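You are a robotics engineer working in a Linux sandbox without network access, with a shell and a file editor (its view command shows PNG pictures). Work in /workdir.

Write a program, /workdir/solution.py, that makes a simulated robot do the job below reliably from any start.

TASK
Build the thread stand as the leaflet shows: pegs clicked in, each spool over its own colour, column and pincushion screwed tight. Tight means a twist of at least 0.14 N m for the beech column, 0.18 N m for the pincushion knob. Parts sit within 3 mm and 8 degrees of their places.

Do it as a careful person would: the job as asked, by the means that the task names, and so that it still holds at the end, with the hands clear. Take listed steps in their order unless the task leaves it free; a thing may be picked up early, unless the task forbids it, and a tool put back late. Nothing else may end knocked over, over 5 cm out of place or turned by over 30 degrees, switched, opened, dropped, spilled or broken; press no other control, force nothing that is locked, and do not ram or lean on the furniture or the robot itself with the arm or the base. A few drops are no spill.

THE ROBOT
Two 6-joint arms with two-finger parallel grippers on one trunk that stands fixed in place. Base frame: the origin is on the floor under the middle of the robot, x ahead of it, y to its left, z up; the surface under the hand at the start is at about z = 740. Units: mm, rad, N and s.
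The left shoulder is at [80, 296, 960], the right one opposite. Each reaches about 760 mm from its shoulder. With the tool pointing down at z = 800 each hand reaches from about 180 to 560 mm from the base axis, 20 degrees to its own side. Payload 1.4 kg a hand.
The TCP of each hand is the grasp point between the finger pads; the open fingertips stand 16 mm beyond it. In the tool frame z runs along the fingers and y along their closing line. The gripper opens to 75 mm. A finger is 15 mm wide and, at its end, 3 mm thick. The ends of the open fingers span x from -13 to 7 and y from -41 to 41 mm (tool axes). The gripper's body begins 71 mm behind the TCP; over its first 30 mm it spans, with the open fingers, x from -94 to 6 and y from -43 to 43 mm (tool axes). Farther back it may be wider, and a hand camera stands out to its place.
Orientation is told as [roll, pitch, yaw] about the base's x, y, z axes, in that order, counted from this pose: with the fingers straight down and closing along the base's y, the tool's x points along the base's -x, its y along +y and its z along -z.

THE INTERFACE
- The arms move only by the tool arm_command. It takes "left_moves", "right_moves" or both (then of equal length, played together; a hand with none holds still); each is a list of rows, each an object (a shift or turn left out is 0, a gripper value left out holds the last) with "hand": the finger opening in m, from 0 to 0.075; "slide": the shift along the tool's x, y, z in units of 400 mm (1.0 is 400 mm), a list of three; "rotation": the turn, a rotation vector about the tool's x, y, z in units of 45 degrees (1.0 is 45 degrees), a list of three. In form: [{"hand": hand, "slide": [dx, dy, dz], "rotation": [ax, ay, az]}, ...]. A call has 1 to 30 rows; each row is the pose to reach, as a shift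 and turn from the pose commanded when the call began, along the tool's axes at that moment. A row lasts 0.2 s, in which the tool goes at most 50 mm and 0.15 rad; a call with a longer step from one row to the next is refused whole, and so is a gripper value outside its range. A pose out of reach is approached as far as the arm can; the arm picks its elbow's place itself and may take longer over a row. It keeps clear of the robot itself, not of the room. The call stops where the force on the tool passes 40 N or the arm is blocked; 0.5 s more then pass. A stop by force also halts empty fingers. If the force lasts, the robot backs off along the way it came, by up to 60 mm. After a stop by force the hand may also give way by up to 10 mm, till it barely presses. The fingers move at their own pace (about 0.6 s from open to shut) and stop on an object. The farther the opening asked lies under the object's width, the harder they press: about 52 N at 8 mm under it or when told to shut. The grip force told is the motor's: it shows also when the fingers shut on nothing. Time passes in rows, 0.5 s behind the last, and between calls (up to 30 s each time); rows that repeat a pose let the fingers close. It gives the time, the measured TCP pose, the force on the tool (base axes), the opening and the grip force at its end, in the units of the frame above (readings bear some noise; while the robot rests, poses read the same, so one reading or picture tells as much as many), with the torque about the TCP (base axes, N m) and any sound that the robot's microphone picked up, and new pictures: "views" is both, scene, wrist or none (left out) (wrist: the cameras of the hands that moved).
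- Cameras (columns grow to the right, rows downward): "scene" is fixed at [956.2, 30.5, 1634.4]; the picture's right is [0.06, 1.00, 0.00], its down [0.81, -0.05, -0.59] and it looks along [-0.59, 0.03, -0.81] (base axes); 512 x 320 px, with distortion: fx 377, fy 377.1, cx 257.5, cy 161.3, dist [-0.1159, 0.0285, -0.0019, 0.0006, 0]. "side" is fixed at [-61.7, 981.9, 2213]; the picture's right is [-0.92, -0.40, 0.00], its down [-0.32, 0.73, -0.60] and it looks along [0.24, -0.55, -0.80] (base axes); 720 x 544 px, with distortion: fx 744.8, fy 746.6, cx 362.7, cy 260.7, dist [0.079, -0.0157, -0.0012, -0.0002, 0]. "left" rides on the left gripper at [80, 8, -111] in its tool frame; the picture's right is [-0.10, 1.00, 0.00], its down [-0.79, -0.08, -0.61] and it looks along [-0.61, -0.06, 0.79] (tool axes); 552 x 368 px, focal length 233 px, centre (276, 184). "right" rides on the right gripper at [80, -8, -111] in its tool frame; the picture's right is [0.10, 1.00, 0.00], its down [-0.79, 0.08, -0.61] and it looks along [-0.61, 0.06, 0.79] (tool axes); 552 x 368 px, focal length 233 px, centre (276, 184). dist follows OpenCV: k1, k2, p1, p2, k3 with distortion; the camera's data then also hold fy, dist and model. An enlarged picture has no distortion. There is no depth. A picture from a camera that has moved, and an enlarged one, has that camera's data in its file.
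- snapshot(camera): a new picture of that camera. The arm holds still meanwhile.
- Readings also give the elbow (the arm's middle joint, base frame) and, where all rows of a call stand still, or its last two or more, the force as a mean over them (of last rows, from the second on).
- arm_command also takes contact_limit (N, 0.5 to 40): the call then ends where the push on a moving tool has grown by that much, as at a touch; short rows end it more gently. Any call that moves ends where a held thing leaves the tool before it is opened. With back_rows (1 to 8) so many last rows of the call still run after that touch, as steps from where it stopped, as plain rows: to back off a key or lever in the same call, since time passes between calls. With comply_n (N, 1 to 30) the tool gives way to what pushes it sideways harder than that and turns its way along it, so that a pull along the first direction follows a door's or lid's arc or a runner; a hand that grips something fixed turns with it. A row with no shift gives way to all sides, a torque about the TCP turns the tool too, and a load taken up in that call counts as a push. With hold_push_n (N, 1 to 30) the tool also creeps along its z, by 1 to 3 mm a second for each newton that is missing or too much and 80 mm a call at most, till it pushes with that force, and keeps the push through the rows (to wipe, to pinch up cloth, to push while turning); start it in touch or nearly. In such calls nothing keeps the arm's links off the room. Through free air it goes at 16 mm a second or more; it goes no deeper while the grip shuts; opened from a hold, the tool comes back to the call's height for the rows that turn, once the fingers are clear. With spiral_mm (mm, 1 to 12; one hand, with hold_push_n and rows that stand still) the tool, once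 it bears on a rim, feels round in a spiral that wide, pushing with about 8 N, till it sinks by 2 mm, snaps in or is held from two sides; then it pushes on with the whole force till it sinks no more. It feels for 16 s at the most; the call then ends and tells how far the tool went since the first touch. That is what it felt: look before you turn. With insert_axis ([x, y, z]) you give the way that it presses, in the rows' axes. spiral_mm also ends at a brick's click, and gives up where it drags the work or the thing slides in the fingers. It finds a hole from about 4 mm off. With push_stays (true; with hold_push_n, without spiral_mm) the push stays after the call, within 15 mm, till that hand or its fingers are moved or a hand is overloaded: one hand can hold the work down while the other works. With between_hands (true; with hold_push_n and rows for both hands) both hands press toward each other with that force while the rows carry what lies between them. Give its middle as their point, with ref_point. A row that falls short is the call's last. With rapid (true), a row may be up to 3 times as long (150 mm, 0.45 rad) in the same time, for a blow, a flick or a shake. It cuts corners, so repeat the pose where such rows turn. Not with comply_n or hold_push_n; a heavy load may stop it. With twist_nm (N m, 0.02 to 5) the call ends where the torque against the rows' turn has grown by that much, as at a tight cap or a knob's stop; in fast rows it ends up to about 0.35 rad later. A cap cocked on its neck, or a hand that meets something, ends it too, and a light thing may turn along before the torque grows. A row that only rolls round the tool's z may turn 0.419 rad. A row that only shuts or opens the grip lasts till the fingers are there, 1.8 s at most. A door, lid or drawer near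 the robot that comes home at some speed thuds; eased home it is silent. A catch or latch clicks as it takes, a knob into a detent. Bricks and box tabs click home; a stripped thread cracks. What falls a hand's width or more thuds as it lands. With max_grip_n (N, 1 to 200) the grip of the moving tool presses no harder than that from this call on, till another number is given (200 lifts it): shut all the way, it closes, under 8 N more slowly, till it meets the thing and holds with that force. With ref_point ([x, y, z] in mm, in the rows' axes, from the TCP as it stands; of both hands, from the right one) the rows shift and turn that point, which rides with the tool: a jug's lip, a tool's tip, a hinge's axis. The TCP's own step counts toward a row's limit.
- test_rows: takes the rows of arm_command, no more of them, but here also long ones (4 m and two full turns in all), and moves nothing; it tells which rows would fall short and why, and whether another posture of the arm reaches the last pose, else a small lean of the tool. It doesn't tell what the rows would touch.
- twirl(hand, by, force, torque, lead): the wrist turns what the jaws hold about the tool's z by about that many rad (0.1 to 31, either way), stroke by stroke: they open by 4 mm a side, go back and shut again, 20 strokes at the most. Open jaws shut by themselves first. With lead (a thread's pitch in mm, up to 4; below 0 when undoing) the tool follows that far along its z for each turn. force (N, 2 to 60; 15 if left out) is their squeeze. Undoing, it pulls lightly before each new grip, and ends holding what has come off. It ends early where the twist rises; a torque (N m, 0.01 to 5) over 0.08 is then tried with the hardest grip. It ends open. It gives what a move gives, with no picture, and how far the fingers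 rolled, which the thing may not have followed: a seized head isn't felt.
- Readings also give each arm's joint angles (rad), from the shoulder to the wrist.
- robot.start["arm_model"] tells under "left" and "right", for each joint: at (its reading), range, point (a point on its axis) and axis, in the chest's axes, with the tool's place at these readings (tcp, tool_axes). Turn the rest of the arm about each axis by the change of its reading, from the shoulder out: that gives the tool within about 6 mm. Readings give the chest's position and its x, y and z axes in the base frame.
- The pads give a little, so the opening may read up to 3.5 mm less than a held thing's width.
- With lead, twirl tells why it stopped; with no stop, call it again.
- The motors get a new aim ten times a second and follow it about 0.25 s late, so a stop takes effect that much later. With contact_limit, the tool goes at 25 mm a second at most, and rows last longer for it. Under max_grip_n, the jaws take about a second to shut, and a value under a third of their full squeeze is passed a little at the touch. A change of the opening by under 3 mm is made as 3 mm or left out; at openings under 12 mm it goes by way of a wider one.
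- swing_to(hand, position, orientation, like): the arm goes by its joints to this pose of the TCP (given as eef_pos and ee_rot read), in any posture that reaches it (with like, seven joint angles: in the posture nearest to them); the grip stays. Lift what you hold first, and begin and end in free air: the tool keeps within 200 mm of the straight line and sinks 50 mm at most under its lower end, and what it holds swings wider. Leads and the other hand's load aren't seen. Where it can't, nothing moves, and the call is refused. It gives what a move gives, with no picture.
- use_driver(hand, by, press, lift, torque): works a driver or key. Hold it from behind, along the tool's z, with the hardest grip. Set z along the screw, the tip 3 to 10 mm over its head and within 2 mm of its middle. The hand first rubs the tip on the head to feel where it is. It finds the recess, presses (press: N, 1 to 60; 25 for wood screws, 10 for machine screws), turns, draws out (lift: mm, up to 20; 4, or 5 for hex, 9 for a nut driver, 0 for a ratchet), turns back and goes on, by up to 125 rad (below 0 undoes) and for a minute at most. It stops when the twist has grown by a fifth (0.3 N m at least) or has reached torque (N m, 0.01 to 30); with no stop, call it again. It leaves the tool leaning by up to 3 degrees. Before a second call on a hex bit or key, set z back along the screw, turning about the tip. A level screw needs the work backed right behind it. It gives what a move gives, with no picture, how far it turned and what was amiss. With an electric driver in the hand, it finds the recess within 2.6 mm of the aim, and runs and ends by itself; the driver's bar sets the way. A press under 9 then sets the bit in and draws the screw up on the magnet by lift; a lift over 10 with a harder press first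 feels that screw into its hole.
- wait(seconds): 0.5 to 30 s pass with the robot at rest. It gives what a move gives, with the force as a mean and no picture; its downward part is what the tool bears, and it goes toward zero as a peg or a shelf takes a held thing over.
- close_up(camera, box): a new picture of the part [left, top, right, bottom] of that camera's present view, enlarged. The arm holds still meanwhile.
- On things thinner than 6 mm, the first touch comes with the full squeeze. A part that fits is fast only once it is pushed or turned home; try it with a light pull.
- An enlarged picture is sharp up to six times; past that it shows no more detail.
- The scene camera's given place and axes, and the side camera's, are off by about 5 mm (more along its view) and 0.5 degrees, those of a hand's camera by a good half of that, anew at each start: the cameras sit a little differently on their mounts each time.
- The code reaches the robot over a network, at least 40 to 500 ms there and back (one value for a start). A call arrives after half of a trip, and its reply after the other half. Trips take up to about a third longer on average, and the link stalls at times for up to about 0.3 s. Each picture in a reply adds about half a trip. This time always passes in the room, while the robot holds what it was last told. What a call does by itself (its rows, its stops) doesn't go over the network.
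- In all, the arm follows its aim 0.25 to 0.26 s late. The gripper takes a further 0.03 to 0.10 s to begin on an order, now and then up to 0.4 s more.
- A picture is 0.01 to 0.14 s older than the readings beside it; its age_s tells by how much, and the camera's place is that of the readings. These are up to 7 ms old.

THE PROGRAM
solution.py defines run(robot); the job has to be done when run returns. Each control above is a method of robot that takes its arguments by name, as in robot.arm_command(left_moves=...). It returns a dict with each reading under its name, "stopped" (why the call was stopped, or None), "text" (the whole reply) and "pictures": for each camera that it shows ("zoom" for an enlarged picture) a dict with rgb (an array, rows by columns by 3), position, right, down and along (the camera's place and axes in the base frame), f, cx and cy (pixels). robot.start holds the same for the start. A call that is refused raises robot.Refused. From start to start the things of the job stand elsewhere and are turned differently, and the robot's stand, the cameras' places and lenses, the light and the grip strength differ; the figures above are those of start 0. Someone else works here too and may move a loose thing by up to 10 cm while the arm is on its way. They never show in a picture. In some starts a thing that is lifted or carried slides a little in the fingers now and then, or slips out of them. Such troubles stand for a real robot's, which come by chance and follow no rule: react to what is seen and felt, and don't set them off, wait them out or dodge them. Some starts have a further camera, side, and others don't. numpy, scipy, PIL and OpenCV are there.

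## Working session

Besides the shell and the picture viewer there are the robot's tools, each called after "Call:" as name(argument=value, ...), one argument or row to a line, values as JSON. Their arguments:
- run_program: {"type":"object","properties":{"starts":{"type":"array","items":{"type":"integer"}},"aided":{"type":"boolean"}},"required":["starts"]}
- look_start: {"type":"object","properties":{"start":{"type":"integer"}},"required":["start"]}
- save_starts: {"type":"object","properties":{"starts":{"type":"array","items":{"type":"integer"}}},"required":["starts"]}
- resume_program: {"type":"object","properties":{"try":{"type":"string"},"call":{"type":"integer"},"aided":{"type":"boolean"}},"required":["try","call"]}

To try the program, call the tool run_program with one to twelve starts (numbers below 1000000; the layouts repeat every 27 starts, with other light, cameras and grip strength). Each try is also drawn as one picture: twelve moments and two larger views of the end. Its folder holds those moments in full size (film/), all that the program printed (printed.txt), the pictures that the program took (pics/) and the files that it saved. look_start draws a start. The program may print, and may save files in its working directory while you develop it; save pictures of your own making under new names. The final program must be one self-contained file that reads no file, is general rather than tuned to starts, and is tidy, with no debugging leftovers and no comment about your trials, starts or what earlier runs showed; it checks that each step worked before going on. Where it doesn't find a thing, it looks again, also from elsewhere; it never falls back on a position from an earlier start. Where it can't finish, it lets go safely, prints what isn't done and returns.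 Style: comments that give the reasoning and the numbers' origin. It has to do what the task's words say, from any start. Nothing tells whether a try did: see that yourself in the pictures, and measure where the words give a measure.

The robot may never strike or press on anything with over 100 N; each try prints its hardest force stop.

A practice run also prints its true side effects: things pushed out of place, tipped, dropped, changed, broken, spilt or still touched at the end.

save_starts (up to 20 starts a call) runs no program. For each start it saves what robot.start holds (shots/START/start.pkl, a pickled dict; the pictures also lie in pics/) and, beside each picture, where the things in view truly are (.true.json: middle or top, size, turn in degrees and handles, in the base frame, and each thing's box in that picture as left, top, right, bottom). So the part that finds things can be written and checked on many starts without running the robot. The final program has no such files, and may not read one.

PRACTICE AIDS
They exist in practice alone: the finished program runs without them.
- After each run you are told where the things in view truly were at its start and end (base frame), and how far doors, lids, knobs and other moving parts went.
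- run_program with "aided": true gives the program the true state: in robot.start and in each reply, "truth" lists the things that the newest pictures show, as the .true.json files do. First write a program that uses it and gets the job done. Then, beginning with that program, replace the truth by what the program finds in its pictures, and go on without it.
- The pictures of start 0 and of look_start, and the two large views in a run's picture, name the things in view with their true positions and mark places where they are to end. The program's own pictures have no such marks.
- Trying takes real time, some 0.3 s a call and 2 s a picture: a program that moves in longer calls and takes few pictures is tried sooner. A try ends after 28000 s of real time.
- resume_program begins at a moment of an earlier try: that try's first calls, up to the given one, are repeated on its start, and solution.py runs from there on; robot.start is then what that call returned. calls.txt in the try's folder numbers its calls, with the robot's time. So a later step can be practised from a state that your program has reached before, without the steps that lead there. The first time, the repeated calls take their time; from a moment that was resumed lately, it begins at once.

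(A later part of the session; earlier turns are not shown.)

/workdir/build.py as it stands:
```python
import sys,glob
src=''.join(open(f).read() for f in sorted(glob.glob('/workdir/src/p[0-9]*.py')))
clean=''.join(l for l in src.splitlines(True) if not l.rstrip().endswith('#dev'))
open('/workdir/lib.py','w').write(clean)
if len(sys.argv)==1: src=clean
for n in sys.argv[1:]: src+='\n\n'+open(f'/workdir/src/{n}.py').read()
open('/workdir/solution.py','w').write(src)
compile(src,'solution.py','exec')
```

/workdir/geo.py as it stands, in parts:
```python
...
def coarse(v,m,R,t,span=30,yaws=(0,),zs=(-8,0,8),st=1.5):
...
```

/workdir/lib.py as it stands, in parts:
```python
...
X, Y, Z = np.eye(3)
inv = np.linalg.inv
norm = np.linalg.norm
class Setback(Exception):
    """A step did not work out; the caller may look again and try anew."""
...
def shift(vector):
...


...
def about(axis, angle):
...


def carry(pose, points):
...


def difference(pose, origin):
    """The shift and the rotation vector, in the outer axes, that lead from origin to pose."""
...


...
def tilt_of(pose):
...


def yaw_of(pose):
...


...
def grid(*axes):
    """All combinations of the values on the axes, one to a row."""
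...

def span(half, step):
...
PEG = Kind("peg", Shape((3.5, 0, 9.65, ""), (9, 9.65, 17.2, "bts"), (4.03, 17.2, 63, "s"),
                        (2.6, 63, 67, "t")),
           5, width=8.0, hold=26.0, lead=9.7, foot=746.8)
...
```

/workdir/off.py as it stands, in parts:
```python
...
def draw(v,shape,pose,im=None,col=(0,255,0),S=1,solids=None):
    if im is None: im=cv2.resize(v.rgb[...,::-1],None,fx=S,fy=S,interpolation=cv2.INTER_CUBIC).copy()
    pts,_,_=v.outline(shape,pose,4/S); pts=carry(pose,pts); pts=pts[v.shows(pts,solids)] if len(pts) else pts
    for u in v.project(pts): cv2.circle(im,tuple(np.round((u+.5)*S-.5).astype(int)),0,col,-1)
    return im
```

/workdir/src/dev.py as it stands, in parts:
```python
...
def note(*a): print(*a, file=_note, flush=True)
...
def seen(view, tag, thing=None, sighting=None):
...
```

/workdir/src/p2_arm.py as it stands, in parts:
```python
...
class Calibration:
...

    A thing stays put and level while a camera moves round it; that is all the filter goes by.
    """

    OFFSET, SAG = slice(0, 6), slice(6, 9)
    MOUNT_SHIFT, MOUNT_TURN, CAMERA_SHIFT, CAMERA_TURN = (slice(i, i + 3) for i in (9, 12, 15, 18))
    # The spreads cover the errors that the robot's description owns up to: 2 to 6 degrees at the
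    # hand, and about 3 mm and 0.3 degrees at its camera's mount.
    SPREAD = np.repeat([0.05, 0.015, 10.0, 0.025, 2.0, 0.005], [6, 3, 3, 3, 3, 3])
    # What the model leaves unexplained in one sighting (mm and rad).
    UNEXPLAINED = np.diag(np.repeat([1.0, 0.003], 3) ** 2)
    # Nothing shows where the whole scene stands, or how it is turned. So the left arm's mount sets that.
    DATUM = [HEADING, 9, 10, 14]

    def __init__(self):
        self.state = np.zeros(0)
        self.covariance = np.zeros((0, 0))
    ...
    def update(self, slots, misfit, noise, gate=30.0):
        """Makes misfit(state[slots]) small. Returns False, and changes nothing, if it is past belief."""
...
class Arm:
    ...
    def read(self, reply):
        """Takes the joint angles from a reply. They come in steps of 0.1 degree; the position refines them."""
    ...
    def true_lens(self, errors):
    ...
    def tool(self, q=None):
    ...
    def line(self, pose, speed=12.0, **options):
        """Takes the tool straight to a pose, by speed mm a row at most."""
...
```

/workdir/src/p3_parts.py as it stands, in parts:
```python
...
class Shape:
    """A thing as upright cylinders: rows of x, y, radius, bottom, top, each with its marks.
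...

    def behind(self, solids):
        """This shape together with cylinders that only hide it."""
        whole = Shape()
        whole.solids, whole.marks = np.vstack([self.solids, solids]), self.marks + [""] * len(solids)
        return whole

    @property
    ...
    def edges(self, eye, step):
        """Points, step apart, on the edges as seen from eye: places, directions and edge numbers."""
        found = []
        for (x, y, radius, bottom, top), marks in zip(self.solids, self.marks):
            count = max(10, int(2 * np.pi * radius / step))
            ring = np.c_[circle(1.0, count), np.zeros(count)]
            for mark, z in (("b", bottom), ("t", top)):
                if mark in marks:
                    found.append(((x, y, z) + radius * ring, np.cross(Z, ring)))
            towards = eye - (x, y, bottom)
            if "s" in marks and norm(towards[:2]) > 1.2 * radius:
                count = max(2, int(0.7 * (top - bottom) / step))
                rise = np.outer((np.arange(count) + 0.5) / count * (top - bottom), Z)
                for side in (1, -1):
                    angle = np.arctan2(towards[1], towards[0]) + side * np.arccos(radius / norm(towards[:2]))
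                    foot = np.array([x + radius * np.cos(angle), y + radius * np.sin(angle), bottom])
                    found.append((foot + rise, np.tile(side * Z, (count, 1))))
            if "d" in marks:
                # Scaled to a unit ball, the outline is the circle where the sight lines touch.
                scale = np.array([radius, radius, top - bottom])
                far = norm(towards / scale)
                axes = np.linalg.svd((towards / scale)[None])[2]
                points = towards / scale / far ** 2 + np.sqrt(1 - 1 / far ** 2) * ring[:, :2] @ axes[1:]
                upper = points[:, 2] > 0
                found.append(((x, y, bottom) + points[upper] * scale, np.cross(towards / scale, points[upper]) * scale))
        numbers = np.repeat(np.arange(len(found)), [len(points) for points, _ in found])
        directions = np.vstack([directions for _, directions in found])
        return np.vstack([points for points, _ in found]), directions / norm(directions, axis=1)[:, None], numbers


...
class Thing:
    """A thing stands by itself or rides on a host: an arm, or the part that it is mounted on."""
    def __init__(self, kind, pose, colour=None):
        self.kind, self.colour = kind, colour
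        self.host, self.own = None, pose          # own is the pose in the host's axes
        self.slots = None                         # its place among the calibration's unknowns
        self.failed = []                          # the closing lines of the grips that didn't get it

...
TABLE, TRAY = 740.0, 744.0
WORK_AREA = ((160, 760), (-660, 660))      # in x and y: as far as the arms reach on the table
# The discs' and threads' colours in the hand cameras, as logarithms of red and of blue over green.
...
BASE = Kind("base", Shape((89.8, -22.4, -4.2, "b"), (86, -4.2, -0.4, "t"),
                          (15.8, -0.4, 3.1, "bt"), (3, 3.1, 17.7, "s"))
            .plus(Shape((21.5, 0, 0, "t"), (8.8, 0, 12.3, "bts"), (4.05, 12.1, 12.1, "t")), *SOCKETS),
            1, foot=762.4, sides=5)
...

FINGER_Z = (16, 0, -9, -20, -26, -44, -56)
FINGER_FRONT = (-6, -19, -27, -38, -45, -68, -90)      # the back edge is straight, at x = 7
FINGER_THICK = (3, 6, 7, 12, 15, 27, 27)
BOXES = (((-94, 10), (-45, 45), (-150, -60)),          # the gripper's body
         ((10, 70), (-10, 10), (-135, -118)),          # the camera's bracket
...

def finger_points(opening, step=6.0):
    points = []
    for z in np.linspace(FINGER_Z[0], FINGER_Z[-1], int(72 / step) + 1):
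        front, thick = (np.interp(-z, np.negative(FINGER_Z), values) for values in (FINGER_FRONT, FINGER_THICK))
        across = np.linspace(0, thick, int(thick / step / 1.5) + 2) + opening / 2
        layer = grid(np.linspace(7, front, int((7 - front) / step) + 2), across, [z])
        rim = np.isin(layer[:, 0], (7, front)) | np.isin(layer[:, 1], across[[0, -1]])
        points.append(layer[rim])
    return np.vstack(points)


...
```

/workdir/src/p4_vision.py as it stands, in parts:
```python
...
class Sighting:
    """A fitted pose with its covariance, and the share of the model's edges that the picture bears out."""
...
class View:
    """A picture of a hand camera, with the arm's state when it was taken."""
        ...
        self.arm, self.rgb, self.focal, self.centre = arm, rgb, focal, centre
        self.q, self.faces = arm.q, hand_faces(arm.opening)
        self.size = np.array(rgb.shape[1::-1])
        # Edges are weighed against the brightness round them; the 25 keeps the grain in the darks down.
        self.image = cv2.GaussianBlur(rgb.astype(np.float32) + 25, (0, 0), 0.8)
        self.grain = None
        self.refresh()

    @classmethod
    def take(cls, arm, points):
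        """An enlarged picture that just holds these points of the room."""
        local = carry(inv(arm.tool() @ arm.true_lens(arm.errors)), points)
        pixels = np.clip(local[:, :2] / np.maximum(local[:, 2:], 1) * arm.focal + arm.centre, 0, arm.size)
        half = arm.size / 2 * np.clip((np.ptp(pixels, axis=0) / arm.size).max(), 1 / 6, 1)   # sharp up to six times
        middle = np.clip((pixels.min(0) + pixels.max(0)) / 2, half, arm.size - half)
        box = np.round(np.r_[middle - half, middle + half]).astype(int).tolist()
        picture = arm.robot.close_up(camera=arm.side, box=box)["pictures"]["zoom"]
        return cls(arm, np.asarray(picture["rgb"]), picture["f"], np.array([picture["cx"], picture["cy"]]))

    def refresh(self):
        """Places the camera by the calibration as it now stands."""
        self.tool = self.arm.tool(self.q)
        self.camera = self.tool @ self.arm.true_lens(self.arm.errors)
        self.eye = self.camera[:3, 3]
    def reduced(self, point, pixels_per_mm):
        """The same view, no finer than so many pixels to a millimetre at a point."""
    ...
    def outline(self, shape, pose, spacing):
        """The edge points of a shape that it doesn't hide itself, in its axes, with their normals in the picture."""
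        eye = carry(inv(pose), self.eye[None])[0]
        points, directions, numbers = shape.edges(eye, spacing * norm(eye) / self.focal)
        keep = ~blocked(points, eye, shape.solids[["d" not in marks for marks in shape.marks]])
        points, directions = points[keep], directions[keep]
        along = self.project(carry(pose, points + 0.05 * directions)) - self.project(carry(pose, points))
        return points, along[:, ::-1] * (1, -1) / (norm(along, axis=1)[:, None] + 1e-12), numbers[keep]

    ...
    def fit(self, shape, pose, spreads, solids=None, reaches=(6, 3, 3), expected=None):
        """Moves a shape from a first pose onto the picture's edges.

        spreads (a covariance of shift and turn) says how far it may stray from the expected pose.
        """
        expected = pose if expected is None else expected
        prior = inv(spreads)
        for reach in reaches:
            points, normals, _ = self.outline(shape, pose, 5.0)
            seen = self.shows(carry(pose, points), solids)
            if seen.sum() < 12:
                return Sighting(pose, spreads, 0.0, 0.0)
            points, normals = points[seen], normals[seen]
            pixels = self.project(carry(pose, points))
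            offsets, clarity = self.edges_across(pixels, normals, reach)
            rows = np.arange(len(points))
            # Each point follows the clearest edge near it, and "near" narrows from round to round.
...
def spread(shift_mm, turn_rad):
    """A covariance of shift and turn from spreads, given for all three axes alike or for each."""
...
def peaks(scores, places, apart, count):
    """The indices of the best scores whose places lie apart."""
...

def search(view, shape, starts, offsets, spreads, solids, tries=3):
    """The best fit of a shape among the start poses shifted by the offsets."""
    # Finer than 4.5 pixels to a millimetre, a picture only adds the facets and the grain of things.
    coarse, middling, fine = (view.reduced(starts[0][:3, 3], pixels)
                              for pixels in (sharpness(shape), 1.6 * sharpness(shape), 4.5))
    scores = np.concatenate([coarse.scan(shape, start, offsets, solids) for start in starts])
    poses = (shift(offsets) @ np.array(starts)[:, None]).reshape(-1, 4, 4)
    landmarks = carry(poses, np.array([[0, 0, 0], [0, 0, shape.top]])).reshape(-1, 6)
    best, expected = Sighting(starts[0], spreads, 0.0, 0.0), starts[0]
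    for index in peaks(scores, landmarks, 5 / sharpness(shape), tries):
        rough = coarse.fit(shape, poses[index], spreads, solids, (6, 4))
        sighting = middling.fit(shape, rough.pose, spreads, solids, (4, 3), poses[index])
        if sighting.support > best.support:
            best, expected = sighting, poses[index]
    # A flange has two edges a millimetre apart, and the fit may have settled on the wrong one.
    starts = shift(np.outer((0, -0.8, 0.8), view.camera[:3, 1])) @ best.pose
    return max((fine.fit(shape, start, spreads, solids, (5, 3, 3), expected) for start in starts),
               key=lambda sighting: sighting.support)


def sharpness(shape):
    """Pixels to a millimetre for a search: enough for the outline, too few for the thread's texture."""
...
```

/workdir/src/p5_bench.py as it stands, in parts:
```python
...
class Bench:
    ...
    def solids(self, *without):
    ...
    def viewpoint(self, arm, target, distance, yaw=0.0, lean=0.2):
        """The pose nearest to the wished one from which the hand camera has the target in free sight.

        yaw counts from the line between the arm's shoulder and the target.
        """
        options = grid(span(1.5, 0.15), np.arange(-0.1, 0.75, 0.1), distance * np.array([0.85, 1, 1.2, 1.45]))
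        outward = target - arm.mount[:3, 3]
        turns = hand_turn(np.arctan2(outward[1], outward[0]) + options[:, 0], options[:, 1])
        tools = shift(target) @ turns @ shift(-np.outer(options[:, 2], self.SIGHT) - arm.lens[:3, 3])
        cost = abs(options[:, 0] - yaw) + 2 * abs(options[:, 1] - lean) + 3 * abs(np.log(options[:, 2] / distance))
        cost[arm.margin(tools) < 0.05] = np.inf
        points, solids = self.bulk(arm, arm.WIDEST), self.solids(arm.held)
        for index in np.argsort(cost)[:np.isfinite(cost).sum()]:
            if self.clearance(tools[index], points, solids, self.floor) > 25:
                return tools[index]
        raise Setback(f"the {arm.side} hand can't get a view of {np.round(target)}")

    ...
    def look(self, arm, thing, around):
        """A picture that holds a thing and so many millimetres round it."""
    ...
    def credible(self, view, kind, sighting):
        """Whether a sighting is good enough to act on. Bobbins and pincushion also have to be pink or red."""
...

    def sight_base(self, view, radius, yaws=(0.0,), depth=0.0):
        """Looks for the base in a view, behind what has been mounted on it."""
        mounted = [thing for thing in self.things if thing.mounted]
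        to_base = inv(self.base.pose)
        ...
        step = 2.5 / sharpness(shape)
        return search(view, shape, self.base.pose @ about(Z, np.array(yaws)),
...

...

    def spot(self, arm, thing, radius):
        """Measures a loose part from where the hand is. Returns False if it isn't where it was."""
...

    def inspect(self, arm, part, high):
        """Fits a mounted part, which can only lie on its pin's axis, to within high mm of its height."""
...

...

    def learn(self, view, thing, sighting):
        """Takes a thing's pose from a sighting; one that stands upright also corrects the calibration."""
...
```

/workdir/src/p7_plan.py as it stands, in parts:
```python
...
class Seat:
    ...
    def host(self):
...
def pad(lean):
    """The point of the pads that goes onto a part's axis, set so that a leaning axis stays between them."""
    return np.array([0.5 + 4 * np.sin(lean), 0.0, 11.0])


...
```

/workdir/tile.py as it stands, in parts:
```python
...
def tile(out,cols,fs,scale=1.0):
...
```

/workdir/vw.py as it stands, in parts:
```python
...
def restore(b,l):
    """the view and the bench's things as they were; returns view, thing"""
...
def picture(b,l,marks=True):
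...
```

View /workdir/v/m.png

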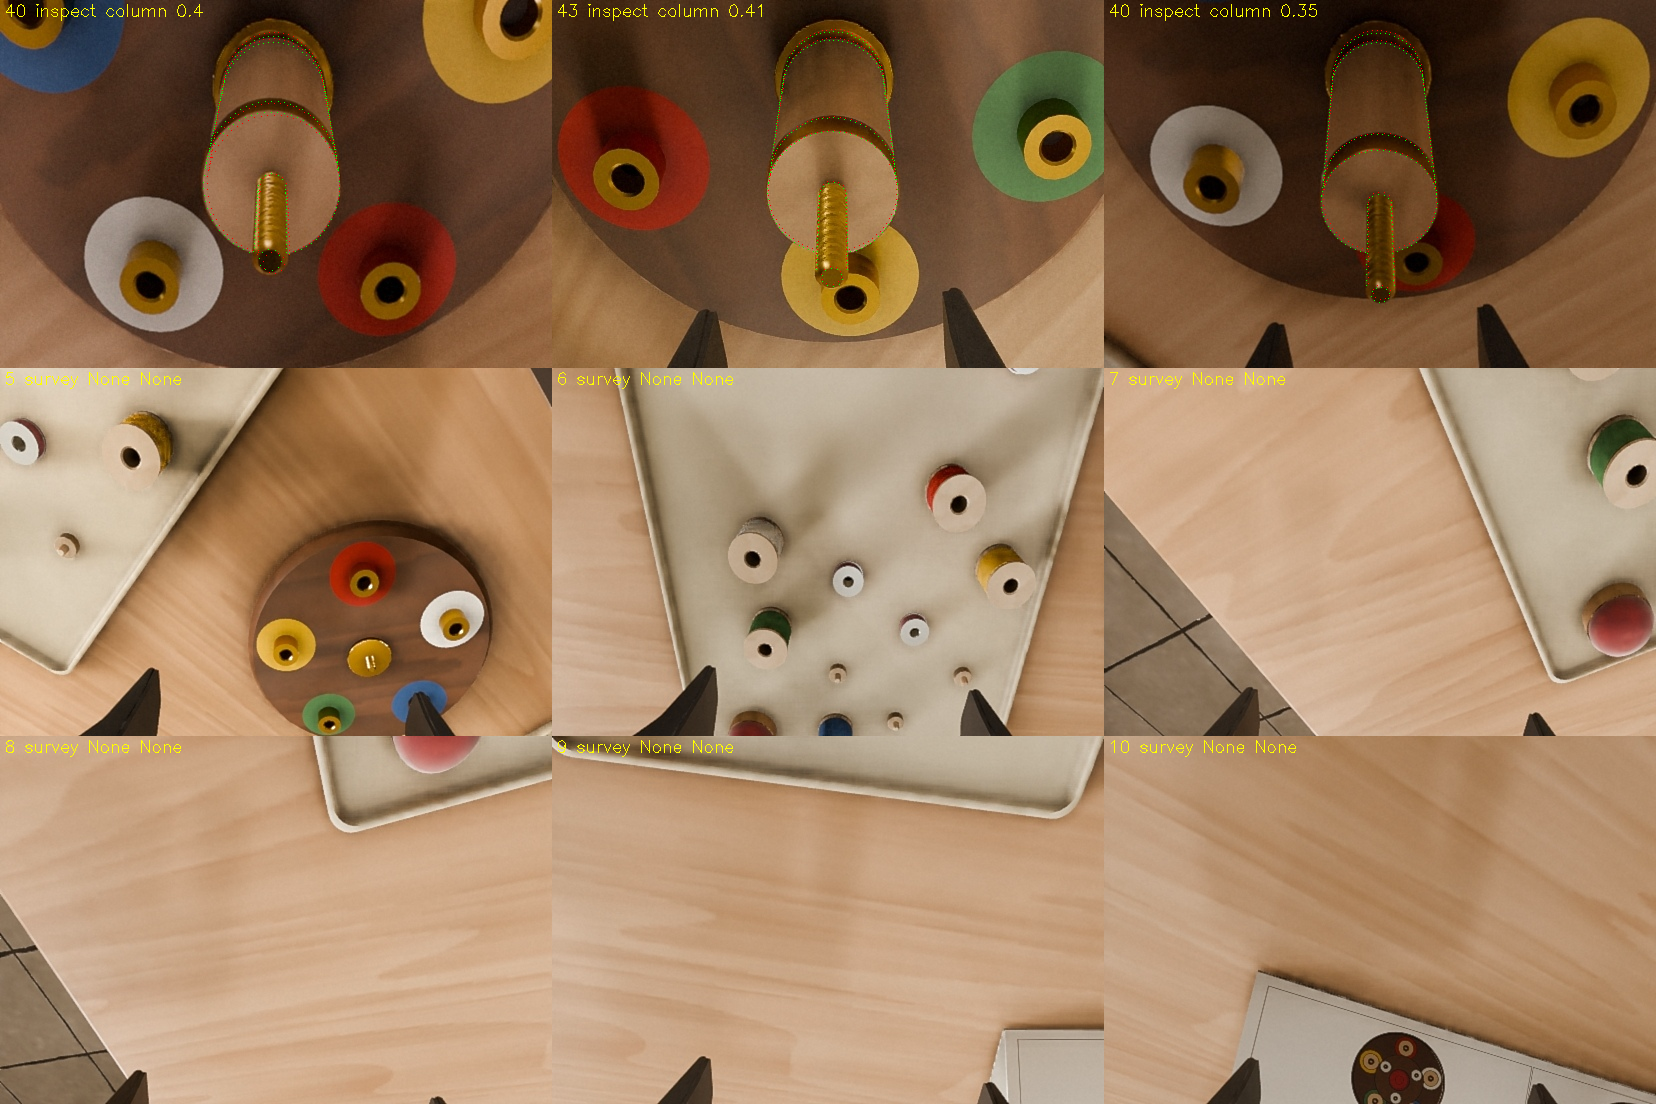

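```bash
cd /workdir && cp -r src src_019 && python3 - <<'E'
import re
def sub(f,a,b):
    s=open(f'src/{f}').read(); assert s.count(a)==1,(f,a,s.count(a)); open(f'src/{f}','w').write(s.replace(a,b))
# --- calibration prior
sub('p2_arm.py','[0.05, 0.015, 10.0, 0.025, 2.0, 0.005]','[0.05, 0.015, 10.0, 0.025, 3.0, 0.005]')
# --- shapes
sub('p3_parts.py','''    def behind(self, solids):
        """This shape together with cylinders that only hide it."""
        whole = Shape()
        whole.solids, whole.marks = np.vstack([self.solids, solids]), self.marks + [""] * len(solids)
        return whole
''','''    @classmethod
    def of(cls, things, frame):
        """The shape of several upright things together, in the axes of a frame."""
        whole = cls()
        whole.solids = np.vstack([Thing(thing.kind, inv(frame) @ thing.pose).solids() for thing in things])
        whole.marks = [marks for thing in things for marks in thing.kind.shape.marks]
        return whole
''')
sub('p3_parts.py','''        self.slots = None                         # its place''','''        self.home = None                          # where it belongs in those axes, once it is mounted
        self.slots = None                         # its place''')
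sub('p3_parts.py','''FINGER_Z = (16, 0, -9, -20, -26, -44, -56)
FINGER_FRONT = (-6, -19, -27, -38, -45, -68, -90)      # the back edge is straight, at x = 7
FINGER_THICK = (3, 6, 7, 12, 15, 27, 27)
''','''FINGER_Z = (15.5, 0, -10, -20, -26, -44, -56)
FINGER_FRONT = (-6, -19, -28, -38, -45, -68, -90)
FINGER_BACK = 6.0                                      # this edge is straight
FINGER_THICK = (3, 6, 7.5, 12, 15, 27, 27)
''')
sub('p3_parts.py','''        layer = grid(np.linspace(7, front, int((7 - front) / step) + 2), across, [z])
        rim = np.isin(layer[:, 0], (7, front))''','''        layer = grid(np.linspace(FINGER_BACK, front, int((FINGER_BACK - front) / step) + 2), across, [z])
        rim = np.isin(layer[:, 0], (FINGER_BACK, front))''')
sub('p3_parts.py','''def finger_points(''','''class Fingertips(Shape):
    """The outline of both fingertips as their own camera sees them."""

    CORNERS = np.array([(4.85, 7.15, -10.3), (5, 2.57, 14.85), (4.25, 0.05, 15.05), (-6.2, 0, 14.85), (-20.65, 0, -1.45)])
    radius, top = 20.0, 15.0

    def __init__(self, opening):
        super().__init__()
        corners = self.CORNERS + opening / 2 * Y
        self.lines = [line for side in (corners, corners * (1, -1, 1)) for line in zip(side, side[1:])]

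    def edges(self, eye, step):
        counts = [max(3, int(norm(end - start) / step)) for start, end in self.lines]
        return (np.vstack([np.linspace(*line, 2 * count + 1)[1::2] for line, count in zip(self.lines, counts)]),
                np.repeat([(end - start) / norm(end - start) for start, end in self.lines], counts, axis=0))


def finger_points(''')
sub('p3_parts.py','''as seen from eye: places, directions and edge numbers."""''','''as seen from eye, and the edges' directions there."""''')
sub('p3_parts.py','''        numbers = np.repeat(np.arange(len(found)), [len(points) for points, _ in found])
''','')
sub('p3_parts.py','directions / norm(directions, axis=1)[:, None], numbers','directions / norm(directions, axis=1)[:, None]')
sub('p4_vision.py','points, directions, numbers = shape.edges','points, directions = shape.edges')
sub('p4_vision.py',"[:, None] + 1e-12), numbers[keep]","[:, None] + 1e-12)")
s=open('src/p4_vision.py').read().replace('points, normals, _ = self.outline','points, normals = self.outline'); open('src/p4_vision.py','w').write(s)
sub('p4_vision.py','''def search(view, shape, starts, offsets, spreads, solids, tries=3):
    """The best fit of a shape among the start poses shifted by the offsets."""''','''def search(view, shape, starts, offsets, spreads, solids, expected=None, tries=3):
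    """The best fit of a shape among the start poses shifted by the offsets.

    The spreads count from the expected pose or, if there is none, from each pose that is tried.
    """''')
sub('p4_vision.py','''    best, expected = Sighting(starts[0], spreads, 0.0, 0.0), starts[0]
    for index in peaks(scores, landmarks, 5 / sharpness(shape), tries):
        rough = coarse.fit(shape, poses[index], spreads, solids, (6, 4))
        sighting = middling.fit(shape, rough.pose, spreads, solids, (4, 3), poses[index])
        if sighting.support > best.support:
            best, expected = sighting, poses[index]
''','''    anchors = poses if expected is None else [expected] * len(poses)
    best, expected = Sighting(starts[0], spreads, 0.0, 0.0), anchors[0]
    for index in peaks(scores, landmarks, 5 / sharpness(shape), tries):
        rough = coarse.fit(shape, poses[index], spreads, solids, (6, 4), anchors[index])
        sighting = middling.fit(shape, rough.pose, spreads, solids, (4, 3), anchors[index])
        if sighting.support > best.support:
            best, expected = sighting, anchors[index]
''')
s=open('src/p5_bench.py').read()
a=s.index('    def sight_base'); b=s.index('    def spot(self')
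s=s[:a]+'''    def sight_fingers(self, arm):
        """Ties the camera to the fingertips; as given, its place may be out by more than a bobbin is high."""
        view = View.take(arm, carry(arm.pose, grid([0], (-55, 55), (25, -15))))
        view.faces = []
        offsets = grid(span(7, 1.25), span(7, 1.25), span(12, 3)) @ view.camera[:3, :3].T
        sighting = search(view, Fingertips(arm.opening), [view.tool], offsets, spread(5, 0.005), None)
        shown = carry(inv(view.camera) @ sighting.pose, pad(0)[None])
        note("   fingers", arm.side, "%.2f" % sighting.support, carry(inv(view.tool) @ sighting.pose, pad(0)[None]) - pad(0))  #dev
        return sighting.support > 0.6 and self.calibration.update(
            arm.slots, lambda errors: (carry(arm.true_lens(errors), shown) - pad(0))[:, 0], 0.25 ** 2 * np.eye(3))

    def sight_base(self, view, radius):
        """Looks for the base, with all that has been mounted on it, within a radius of where it was.

        A narrow search leaves it turned as it was: often little more than its round rim is in the picture.
        """
        stand = [thing for thing in self.things if thing.mounted or thing is self.base]
        shape, pose = Shape.of(stand, self.base.pose), self.base.pose
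        step, tilt = 2.5 / sharpness(shape), min(radius / 1000, 0.06)
        return search(view, shape, pose @ about(Z, span(min(radius / 250, np.pi / 5), 0.16)),
                      grid(span(radius, step), span(radius, step), span(radius / 10, 4 * step)),
                      spread((radius / 2, radius / 2, radius / 4), (tilt, tilt, radius / 400)), self.solids(*stand), pose)

    def spot_base(self, arm, radius):
        """Measures the base from where the hand is. Returns False if it isn't where it was."""
        view = self.look(arm, self.base, radius)
        sighting = self.sight_base(view, radius)
        seen(view, "base", self.base, sighting)  #dev
        return self.credible(view, BASE, sighting) and self.learn(view, self.base, sighting)

'''+s[b:]
a=s.index('    def inspect'); b=s.index('    def learn')
s=s[:a]+'''    def inspect(self, arm, part, high=0.0):
        """Measures a mounted part. It has a millimetre of play on its pin, and may stand up to high mm too high.

        Returns how far it stands above its seat, or None if it doesn't show there.
        """
        view, kind = self.look(arm, part, 6 + high / 2), part.kind
        home = part.host.pose @ part.home @ about(Z, yaw_of(part.own))
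        play = np.array([1, 1, 0.7, 0.02, 0.02, 1]) * (0.3 if kind.twist else 1)
        starts = home @ about(Z, span(np.pi / kind.sides, 0.1) if kind.sides else np.zeros(1))
        sighting = search(view, kind.shape, starts, grid(span(3, 1), span(3, 1), np.arange(0, high + 1, 1.5)),
                          spread(play[:3] + high * Z, play[3:]), self.solids(part), home)
        seen(view, "inspect", part, sighting)  #dev
        if sighting.support < self.CREDIBLE - 0.07 or sighting.coverage < 0.15 or norm((sighting.pose - home)[:2, 3]) > 4:
            return None
        excess = (sighting.pose - home)[2, 3]
        if not kind.twist and excess < HOME:
            # What a picture leaves in doubt lies along the line of sight; there the seat's height settles it.
            ray = carry(sighting.pose, kind.shape.top / 2 * Z[None])[0] - view.eye
            part.pose = shift(-ray * excess / ray[2]) @ sighting.pose
        return excess

    def gauge(self, arm):
        """Measures how the part sits in the fingers.

        It can slide along its axis and swing about the closing line. A shift across the pads would look
        much like both together, so that is taken as it was when the part was picked. For the same reason
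        a new pose has to fit clearly better than the old one.
        """
        part, shape = arm.held, arm.held.kind.shape
        view = self.look(arm, part, 12)
        pose, pivot = part.pose, carry(view.tool, pad(0)[None])[0]
        along, closing = pose[:3, 2], view.tool[:3, 1]
        across, lever = np.cross(closing, along), pose[:3, 3] - pivot
        modes = np.array([np.r_[0.3 * across, 0, 0, 0], np.r_[closing, 0, 0, 0], np.r_[2 * along, 0, 0, 0], np.r_[0, 0, 0, 0.1 * along],
                          *(0.02 * np.r_[np.cross(axis, lever), axis] for axis in (closing, across))])
        old = best = view.reduced(pivot, 4.5).fit(shape, pose, spread(0.01, 0.0001), None, (3,))
        for slide, swing, gain in ((3, 0, 0.04), (18, 0.6, 0.15)):
            if best.support + gain < 0.72:
                swings = shift(pivot) @ about(closing, span(swing, 0.075)) @ shift(-pivot)
                starts = (swings[:, None] @ shift(np.outer(span(slide, 1.5), along)) @ pose).reshape(-1, 4, 4)
                sighting = search(view, shape, starts, np.outer(span(2.5, 1.25), closing), modes.T @ modes, None)
                if sighting.support > max(best.support + gain, self.CREDIBLE) and sighting.coverage > 0.7 * old.coverage:
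                    best = sighting
        seen(view, "held", part, best)  #dev
        if best.support < 0.25:
            raise Setback(f"the {part} doesn't show in the fingers")
        part.pose = best.pose

'''+s[b:]
s=s.replace('''        options = grid(span(1.5, 0.15), np.arange(-0.1, 0.75, 0.1), distance''','''        options = grid(span(2.1, 0.15), np.arange(-0.5, 0.75, 0.1), distance''')
open('src/p5_bench.py','w').write(s)
sub('p3_parts.py','''WORK_AREA =''','''HOME = 3.0                                 # a part that stands less than this above its seat is home
WORK_AREA =''')
sub('p7_plan.py','np.array([0.5 + 4 * np.sin(lean), 0.0, 11.0])','np.array([4 * np.sin(lean) - 0.7, 0.0, 11.0])')
E
sed -i 's/pts,_,_=v.outline/pts,_=v.outline/' off.py; cat mock.py
```

```text
import sys,pickle,time,os
os.environ['OMP_NUM_THREADS']=os.environ['OPENBLAS_NUM_THREADS']='1'
import lib
from lib import *
from tr import truth
np.set_printoptions(linewidth=200,suppress=True,precision=1)
V='-v' in sys.argv
class Robot:
    class Refused(Exception): pass
    def __init__(s,n):
        s.start=pickle.load(open(f'shots/{n}/start.pkl','rb')); s.t=0; s.n=0; s.w={'left':75,'right':75}; s.mz=.15; s.text=''; s.worst=99
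    def bind(s,b):
        s.b=b; s.arms={a.side:a for a in b.arms}; s.q={a.side:a.reading.copy() for a in b.arms}; s.c={k:v.copy() for k,v in s.q.items()}
    def reply(s):
        r=dict(stopped=None,text=s.text,clock=s.t); s.n+=1
        for k,a in s.arms.items():
            q=s.q[k]; P=a.mount@chain(q)
            r[k+'_joint angles']=[-a.sign*q[0],q[1],0,q[2],q[3],a.sign*q[4]+np.pi/2,a.sign*q[5]]
            r[k+'_eef_pos']=P[:3,3]; r[k+'_ee_rot']=Rotation.from_matrix((P@DOWN)[:3,:3]).as_euler('xyz'); r[k+'_width']=s.w[k]; r[k+'_force']=[0,0,0]; r[k+'_moment']=[0,0,s.mz]
        return r
    def swing_to(s,hand,**kw): s.c[hand]=s.q[hand].copy(); s.t+=1; return s.reply()
    def arm_command(s,**kw):
        k='left' if 'left_moves' in kw else 'right'; rows=kw[k+'_moves']; P0=chain(s.c[k]); a=s.arms[k]
        assert 1<=len(rows)<=30
        last=np.zeros(6)
        for r in rows:
            st=np.r_[np.array(r['slide'])*400,np.array(r['rotation'])*np.pi/4]
            d=difference(displaced(np.eye(4),st),displaced(np.eye(4),last)); last=st
            assert norm(d[:3])<50 and norm(d[3:])<.15,d
            c=s.c[k]=unchain(P0@displaced(np.eye(4),st)); s.q[k]=np.clip(s.q[k],c-Arm.LAG*.95,c+Arm.LAG*.95)
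            if 'hand' in r: s.w[k]=r['hand']*1000
        s.t+=.2*len(rows)+.9
        return s.reply()
def go(n):
    r=Robot(n); B=Bench(r); r.bind(B); log=[]
    def survey(b):
        T=truth(n); cols=list(HUES); b.discs=list(HUES)
        for t in T:
            if 'base' in t['name']: b.base.pose=shift([*t['centre'][:2],BASE.foot])@about(Z,np.radians(t['yaw']-90)); continue
            kind=[k for s,k in (('column',COLUMN),('peg',PEG),('shelf',SHELF),('cotton',SPOOL),('pink',BOBBIN)) if s in t['name']][0]
            if t['tilt']>5: pose=shift([*t['centre'][:2],t['foot_top_z'][0]])@about(Z,np.radians(t['yaw']))@kind.attitudes([np.radians(min(t['tilt'],180-t['tilt']))])[0]
            else: pose=shift([*t['centre'][:2],t['foot_top_z'][0]])@about(Z,np.radians(t['yaw']+90))
            b.things.append(Thing(kind,pose,cols.pop() if kind is SPOOL else None))
        S=np.mean([t.place for t in b.things if t.kind is SPOOL],0)
        b.things.append(Thing(CUSHION,max((shift([S[0]+x,S[1]+y,744]) for x in (-60,0,60) for y in (-90,-40,0)),key=lambda P:min(gap(P[None,:3,3]+5*Z,b.solids()),40))))
        b.leaflet=b.base.place[0]+190; b.floor=TRAY+30; b.surveyed=True
        log.append('n%d'%len(b.things))
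    lib.survey=survey; lib.Bench=lambda robot:B
    B.spot=lambda *a:True; B.spot_base=lambda *a:True; B.gauge=lambda arm:None
    B.inspect=lambda arm,part,high:Sighting(part.pose,None,1,1)
    def shut(arm,kind): arm.relax(0); r.w[arm.side]=arm.opening=kind.width-1.3; r.k=getattr(r,'k',0)+1; r.mz=.6 if r.k%11==0 else .15; return True
    lib.shut=shut; lib.click_in=lambda arm,mouth:True
    def nohunt(*a): raise Setback('hunt')
    lib.hunt=nohunt
    def wrap(name,fmt):
        f=ORIG[name]
        def g(*a):
            out=f(*a); log.append(fmt(out,*a)); return out
        setattr(lib,name,g)
    wrap('pick',lambda o,b,h:'%s%s%d'%(h.thing.kind.name[:2],h.arm.side[0].upper(),round(np.degrees(h.lean))))
    wrap('turn_base',lambda o,b,c,a:'TURN%d'%np.degrees(a)); wrap('set_down',lambda o,*a:'REST')
    wrap('best_stroke',lambda o,*a:'[%s%d:%d]'%(o[0].side[0].upper(),round(np.degrees(o[1])),np.degrees(o[2]-o[3])))
    f=ORIG['rate_places']
    def put(b,arm,seat):
        log.append('(%.1f)'%f(b,arm,seat.kind,arm.held.own,seat.pose)[1].min()); ORIG['put'](b,arm,seat)
    lib.put=put
    lib.print=lambda s:log.append('<'+s+'>') if V or ' is on' not in s else None
    t0=time.time(); lib.run(r)
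    print(n,'t=%d calls %d cpu %d'%(r.t,r.n,time.time()-t0),' '.join(log),flush=True)
ORIG=dict(vars(lib))
for n in sys.argv[1:]:
    if n!='-v': go(int(n))
```

```bash
cd /workdir && python3 build.py && cat > g1.py <<'E'
from vw import *
# replay the gauge on logged held views
for run in sys.argv[2:]:
    b,L=read(run); own=None; out=[]; t0=time.time(); n=0
    for k,l in L.items():
        if l['tag'] in('spot','confirm'): 
            if out: print(' '.join(out[:14]))
            own=None; out=[]
        if l['tag']!='held' or l['kind'] not in sys.argv[1] or len(out)>14: continue
        v,t=restore(b,l); a=v.arm; t.host=a; a.held=t
        if own is None: own=first=inv(v.tool)@l['before']; out.append(f'{run[4:]}#{k} {l["kind"]}:')
        t.own=own; b.look=lambda *x:v; n+=1
        try: b.gauge(a)
        except Setback: out.append('LOST'); continue
        T=min([x for x in l['truth'] if l['kind'][:3] in x['name'] or l['kind']=='spool' and 'cotton' in x['name']],key=lambda x:norm(np.array(x['centre'])-t.middle))
        ch=abs(t.own-own).max()>.02; own=t.own; d=difference(own,first)
        out.append(('[%.1f %.1f %.1f %.1f]'%(*d[:3],np.degrees(d[4])) if ch else '')+'%.0f/%d'%(np.degrees(tilt_of(t.pose)),T['tilt']))
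    print(' '.join(out[:14]),'  %.2f s each'%((time.time()-t0)/n))
E
python3 g1.py peg 019_start0 019_start12 019_start20
```

```text
start0#53 peg: [0.5 0.6 -1.2 1.3]1/1 4/5 LOST LOST [0.0 -0.1 -1.1 0.5]3/3 [0.0 0.1 -1.1 0.4]3/3 3/3 [-0.1 -0.3 -1.2 0.2]3/3 1/1 1/1 [1.2 0.1 -2.4 3.8]4/1 [1.3 0.0 -2.9 4.2]4/1 5/1
start0#415 peg: [-0.4 -1.0 -0.6 -0.8]0/0 LOST 4/4 4/4 12/12 [-0.8 -1.3 -0.6 -1.5]12/11 [-1.2 -0.8 -1.0 -2.2]11/10 [-1.4 -1.3 -1.1 -2.6]11/10 [-1.4 -1.3 -1.2 -2.6]4/4 1/1 1/1 [-1.4 -1.0 -2.4 -2.3]7/6 7/6
   0.35 s each
start12#46 peg: 1/1 [-0.1 0.3 0.3 -0.2]3/3 1/1 [-0.1 0.2 0.0 -0.3]1/2 [-0.1 0.2 -0.0 -0.3]1/1 [-0.1 0.3 -0.0 -0.3]3/3 [-0.1 0.4 -1.7 -0.3]3/2 [-0.2 0.4 -1.7 -0.6]6/5 [0.0 0.6 -1.9 -0.3]6/5 [0.0 0.5 -2.0 -0.4]5/5 9/8 [-0.0 0.4 -2.1 -0.6]9/8 10/9
start12#331 peg: [-0.0 0.0 0.5 -0.2]1/1 [-0.0 0.2 0.5 -0.2]3/3 [-0.0 -0.0 0.6 -0.2]1/1 [0.1 -0.1 0.3 -0.2]1/2
start12#346 peg: [-0.2 -0.0 0.1 -0.4]1/0 [-0.2 -0.2 0.2 -0.4]2/2 2/2 [-0.0 -0.2 -2.3 -0.2]1/1 [-0.1 -0.1 -2.3 -0.2]3/2 2/2 3/3 2/1 [0.1 -0.3 -2.0 0.2]3/3 2/2 2/1 1/1 2/1
start12#386 peg: [-0.1 -0.2 -0.2 -0.4]1/1 2/2 2/2 3/2 2/2 [-0.2 -0.2 0.1 -0.5]1/0
start12#402 peg: [-0.0 -0.2 0.5 -0.2]1/1 [-0.2 -0.5 0.7 -0.2]3/2 1/0
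   0.23 s each
start20#47 peg: [0.0 -0.3 -0.6 0.4]1/0 [-0.5 -0.5 0.2 -0.9]4/3 [-0.7 -0.5 0.2 -1.2]3/1 2/1 1/0 2/1 1/1 2/1
start20#67 peg: [-0.0 -0.3 -0.8 0.4]1/1 4/4 [-0.4 -0.5 0.1 -0.8]1/0 1/0 [-0.6 -0.5 0.1 -1.2]0/1
start20#81 peg: [-0.2 -0.4 -0.8 0.1]1/1 1/1 [-15.1 -3.3 2.8 -36.1]36/1 [-15.5 -3.1 2.8 -37.0]16/24 [-14.8 -3.0 1.3 -36.2]16/24 [-16.5 -2.4 4.0 -36.8]17/24 LOST LOST [-17.9 -2.3 5.3 -37.9]28/11 [-7.7 -2.7 -10.6 -33.2]41/7 41/7 11/22 11/22
start20#113 peg: [0.2 -0.3 -0.6 0.4]1/1 [-0.1 -0.5 0.1 -0.3]4/3 1/1
start20#126 peg: [-0.1 -0.4 0.2 -0.4]1/0 [0.0 -0.4 0.3 -0.3]3/2 2/2 [-0.1 -0.5 0.7 -0.6]1/2 1/2 1/2 2/2 1/2
   0.27 s each
```

```bash
cd /workdir && cat > g2.py <<'E'
from vw import *
ims=[]
for run,first,ks in (('019_start0',53,(54,56,79)),('019_start20',81,(82,84,86))):
    b,L=read(run); v,t=restore(b,L[first]); a=v.arm; t.host=a; a.held=t; t.own=inv(v.tool)@L[first]['before']; b.look=lambda *x:v; b.gauge(a); own=t.own
    for k in ks:
        v,t=restore(b,L[k]); P=v.tool@own
        s=v.reduced(P[:3,3],4.5).fit(PEG.shape,P,spread(.01,1e-4),None,(3,)); print(k,L[k]['tag'],s.support,s.coverage)
        im=cv2.resize(np.clip(255*(v.rgb[...,::-1]/255.)**0.5,0,255).astype(np.uint8),None,fx=2.5,fy=2.5,interpolation=cv2.INTER_CUBIC)
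        draw(v,PEG.shape,P,im,S=2.5); ims.append(im[80:,550:830])
tile('v/m.png',6,ims)
E
python3 g2.py
```

```text
54 held 0.2958710311165733 0.49333333333333335
56 held 0.263470303809278 0.49333333333333335
79 held 0.29170022058890843 0.49382716049382713
82 held 0.2873127442372141 0.5
84 base 0.34169963809103154 0.5217391304347826
86 base 0.3576030574029746 0.5070422535211268
```

View /workdir/v/m.png

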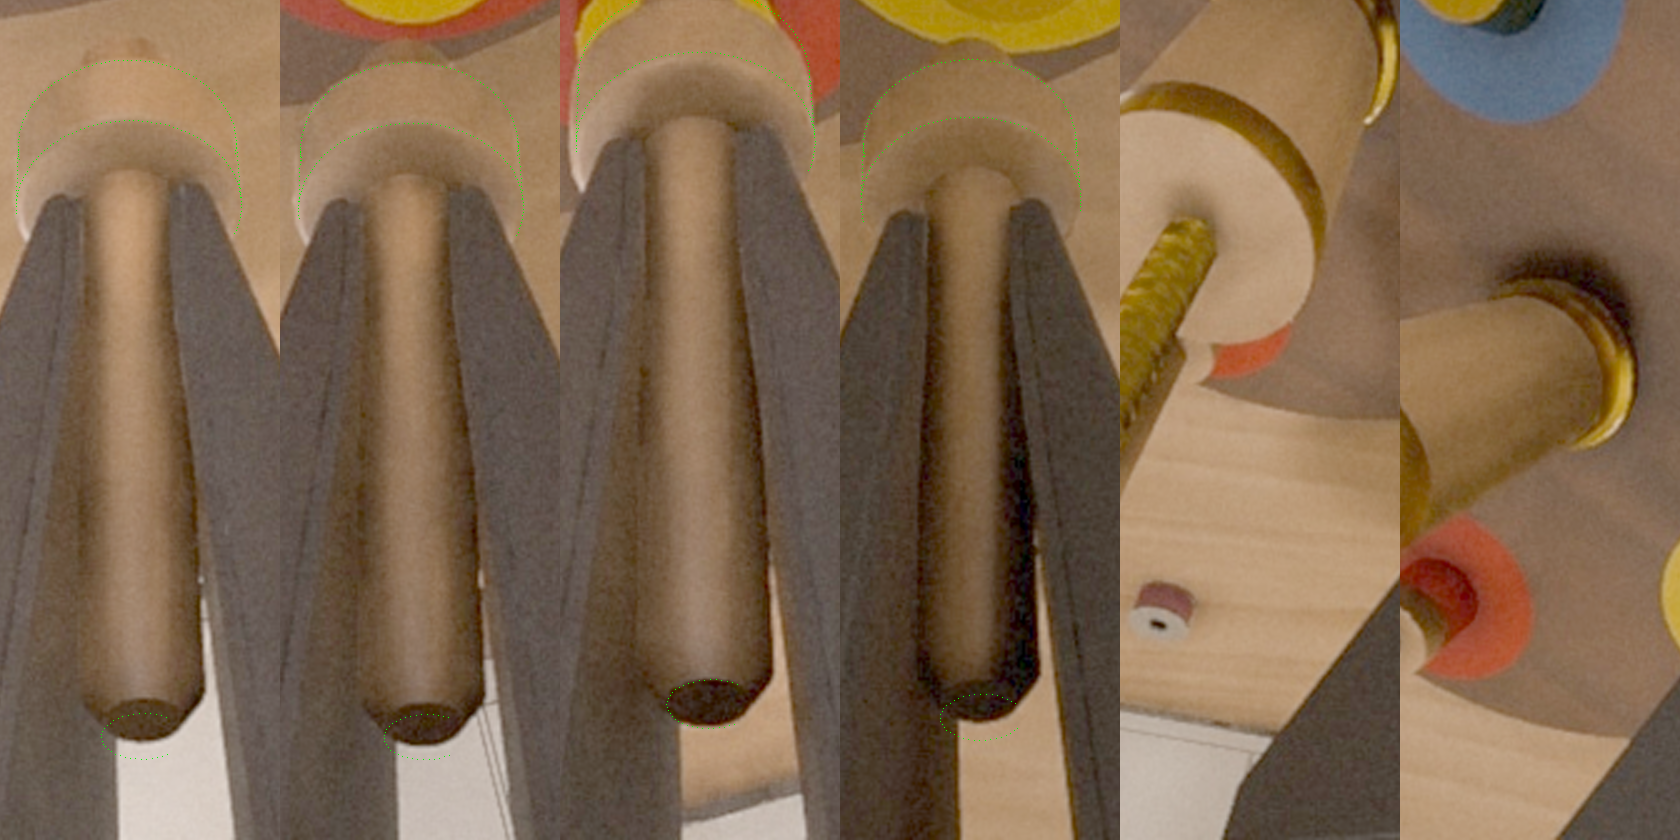

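```bash
cd /workdir && cat > ed.py <<'E'
def sub(f,a,b):
    import glob
    f=glob.glob(f'/workdir/src/{f}*.py')[0]; s=open(f).read(); assert s.count(a)==1,(f,a,s.count(a)); open(f,'w').write(s.replace(a,b))
def between(f,a,b,new):
    import glob
    f=glob.glob(f'/workdir/src/{f}*.py')[0]; s=open(f).read(); i=s.index(a); j=s.index(b,i+1) if b else len(s); open(f,'w').write(s[:i]+new+s[j:])
E
python3 - <<'E'
from ed import *
between('p5','        for slide, swing, gain in','        seen(view, "held"','''        for slides, swings, gain in ((span(3, 1), span(0.05, 0.0125), 0.04), (span(18, 1.5), span(0.6, 0.05), 0.2)):
            if best.support + gain < 0.72:
                starts = shift(pivot) @ about(closing, swings)[:, None] @ shift(np.outer(slides, along) - pivot) @ pose
                sighting = search(view, shape, starts.reshape(-1, 4, 4), np.outer(span(2.5, 0.6), closing), modes.T @ modes, None)
                if sighting.support > best.support + gain and sighting.coverage > 0.7 * old.coverage:
                    best = sighting
''')
E
python3 build.py; python3 g1.py peg 019_start0 019_start12 019_start20; python3 g1.py spool,bobbin,shelf,column 019_start12 019_start20
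```

```text
start0#53 peg: [1.1 0.5 -1.5 2.9]3/1 [-0.2 0.3 -0.4 -0.0]6/5 [1.0 -0.1 -1.4 2.9]2/4 [1.0 -0.0 -2.0 3.2]1/3 [-0.1 -0.2 -1.0 0.4]3/3 [-0.0 0.1 -0.9 0.5]3/3 3/3 3/3 [-0.2 -0.3 -1.3 0.2]1/1 1/1 [0.9 0.1 -2.3 3.1]3/1 [1.3 0.0 -2.9 4.1]4/1 5/1
start0#415 peg: [-0.5 -1.0 -0.8 -1.1]1/0 [-0.6 -1.4 -1.0 -1.3]4/4 4/4 4/4 11/12 [-0.8 -1.3 -1.1 -1.8]11/11 [-1.3 -1.1 -1.7 -2.9]10/10 10/10 [-1.3 -1.2 -2.0 -3.3]4/4 [-0.8 -1.3 -1.7 -2.2]2/1 [-1.4 -0.9 -1.8 -3.7]3/1 [-2.7 -0.5 -1.9 -6.6]3/6 [-1.8 -0.5 -2.6 -4.3]4/6
   0.47 s each
start12#46 peg: 1/1 [-0.1 0.3 0.3 -0.2]3/3 1/1 [-0.1 0.2 -0.1 -0.5]1/2 2/1 [-0.1 0.3 -0.4 -0.9]4/3 [1.3 0.5 -3.6 2.4]0/2 3/5 [1.7 0.5 -3.8 3.3]2/5 [0.2 0.6 -2.3 -0.4]5/5 9/8 [0.2 0.4 -2.7 -0.7]9/8 [0.1 0.4 -2.7 -1.2]10/9
start12#331 peg: [-0.0 0.0 0.5 -0.2]1/1 [-0.0 0.2 0.6 -0.1]3/3 [-0.0 -0.0 0.7 -0.2]1/1 [0.0 -0.1 0.6 -0.0]1/2
start12#346 peg: [1.5 -0.3 -1.6 3.6]4/0 [-0.2 -0.7 0.2 -0.5]3/2 [1.6 -0.3 -1.5 3.6]2/2 [-2.0 -0.9 -17.0 -16.7]18/1 [-1.7 -0.6 -18.5 -17.3]20/2 [-2.0 -0.5 -17.1 -17.7]20/2 21/3 19/1 [-2.1 -0.8 -15.9 -16.6]19/3 [-0.8 -0.7 -20.5 -17.4]20/2 [-1.7 -0.7 -17.1 -17.2]19/1 19/1 19/1
start12#386 peg: [-0.1 -0.3 -0.2 -0.4]1/1 2/2 [-0.1 -0.3 -0.1 -0.4]2/2 3/2 2/2 [1.7 -0.0 -2.1 3.4]3/0
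start12#402 peg: [-0.0 -0.2 0.6 -0.1]1/1 [-0.1 -0.4 0.6 -0.2]3/2 1/0
   0.32 s each
start20#47 peg: [0.6 -0.4 -1.0 1.8]2/0 [-0.5 -0.6 0.3 -1.0]4/3 [-0.7 -0.7 0.2 -1.1]3/1 2/1 1/0 2/1 1/1 2/1
start20#67 peg: [-0.9 -0.3 -0.1 -2.2]2/1 6/4 [-0.7 -0.5 0.0 -1.8]1/0 [-0.9 -0.5 0.0 -2.4]2/0 1/1
start20#81 peg: [0.2 -0.3 -1.3 0.7]1/1 [0.2 -0.6 -1.2 0.7]2/1 [1.0 -0.5 -1.6 2.8]3/1 [-0.4 -0.4 -0.0 -1.0]24/24 [-0.8 -0.5 -1.7 -1.1]23/24 23/24 10/11 [-0.8 -0.5 -1.9 -0.7]12/12 9/11 [0.3 -0.7 -3.1 2.4]5/7 5/7 [1.3 -0.6 -3.7 5.3]28/22 28/22
start20#113 peg: [1.0 -0.5 -1.2 2.3]3/1 [-0.1 -0.5 0.1 -0.4]4/3 1/1
start20#126 peg: [1.1 -0.6 -0.8 2.5]3/0 [-0.1 -0.5 0.7 -0.1]2/2 2/2 [-0.1 -0.5 1.1 -0.0]1/2 1/2 1/2 2/2 2/2
   0.25 s each
start12#27 column: [-0.9 0.6 -0.8 -1.2]1/1 [-0.8 0.1 -0.5 -0.9]3/2 [-0.8 0.2 -0.5 -0.8]1/0
start12#412 spool: [-0.1 0.1 -0.0 0.1]0/0 4/3 1/1
start12#424 spool: [0.1 0.2 -0.3 -0.1]0/1 3/3 2/2
start12#436 spool: [-0.1 0.3 -0.3 0.2]0/0 [-1.5 0.2 -0.8 -2.9]6/6 2/2
start12#450 spool: [-0.1 0.3 -0.0 0.0]0/0 3/3 1/1
start12#491 spool: [0.0 0.5 -0.1 -0.1]1/1 [-0.4 0.5 0.1 -1.6]4/4 1/1
start12#504 shelf: [0.1 -0.1 -0.3 -0.3]1/1 2/2 2/1 1/1
start12#519 bobbin: [0.0 0.5 -0.4 0.6]0/0 2/3 [0.0 0.5 -0.5 0.7]2/1
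start12#565 bobbin: [0.1 0.7 0.0 0.2]0/0 3/3 1/1
   0.13 s each
start20#23 column: [-0.1 0.1 0.4 -0.5]1/1 [-0.3 0.3 0.4 -0.9]2/1 [-0.2 0.0 0.2 -0.9]1/0
start20#146 spool: [0.3 -0.1 -0.4 0.1]0/1 2/2 [0.4 -0.1 -0.8 0.0]1/1 1/1 [0.6 -0.1 -0.9 0.1]0/0 0/0 0/0
start20#203 spool: [-0.3 -0.4 -0.5 -0.1]1/1 2/2 [-0.4 -0.3 -0.5 -0.1]1/1
start20#217 spool: [0.3 -0.0 -0.0 -0.1]1/0 2/2 [0.3 0.0 -0.3 -0.1]1/1
start20#230 spool: [0.2 -0.1 0.1 0.1]0/1 2/3 1/1
start20#245 spool: [-0.1 0.1 -0.1 -0.0]0/0 3/3 [-0.1 0.1 -0.2 -0.1]1/1   0.11 s each
```

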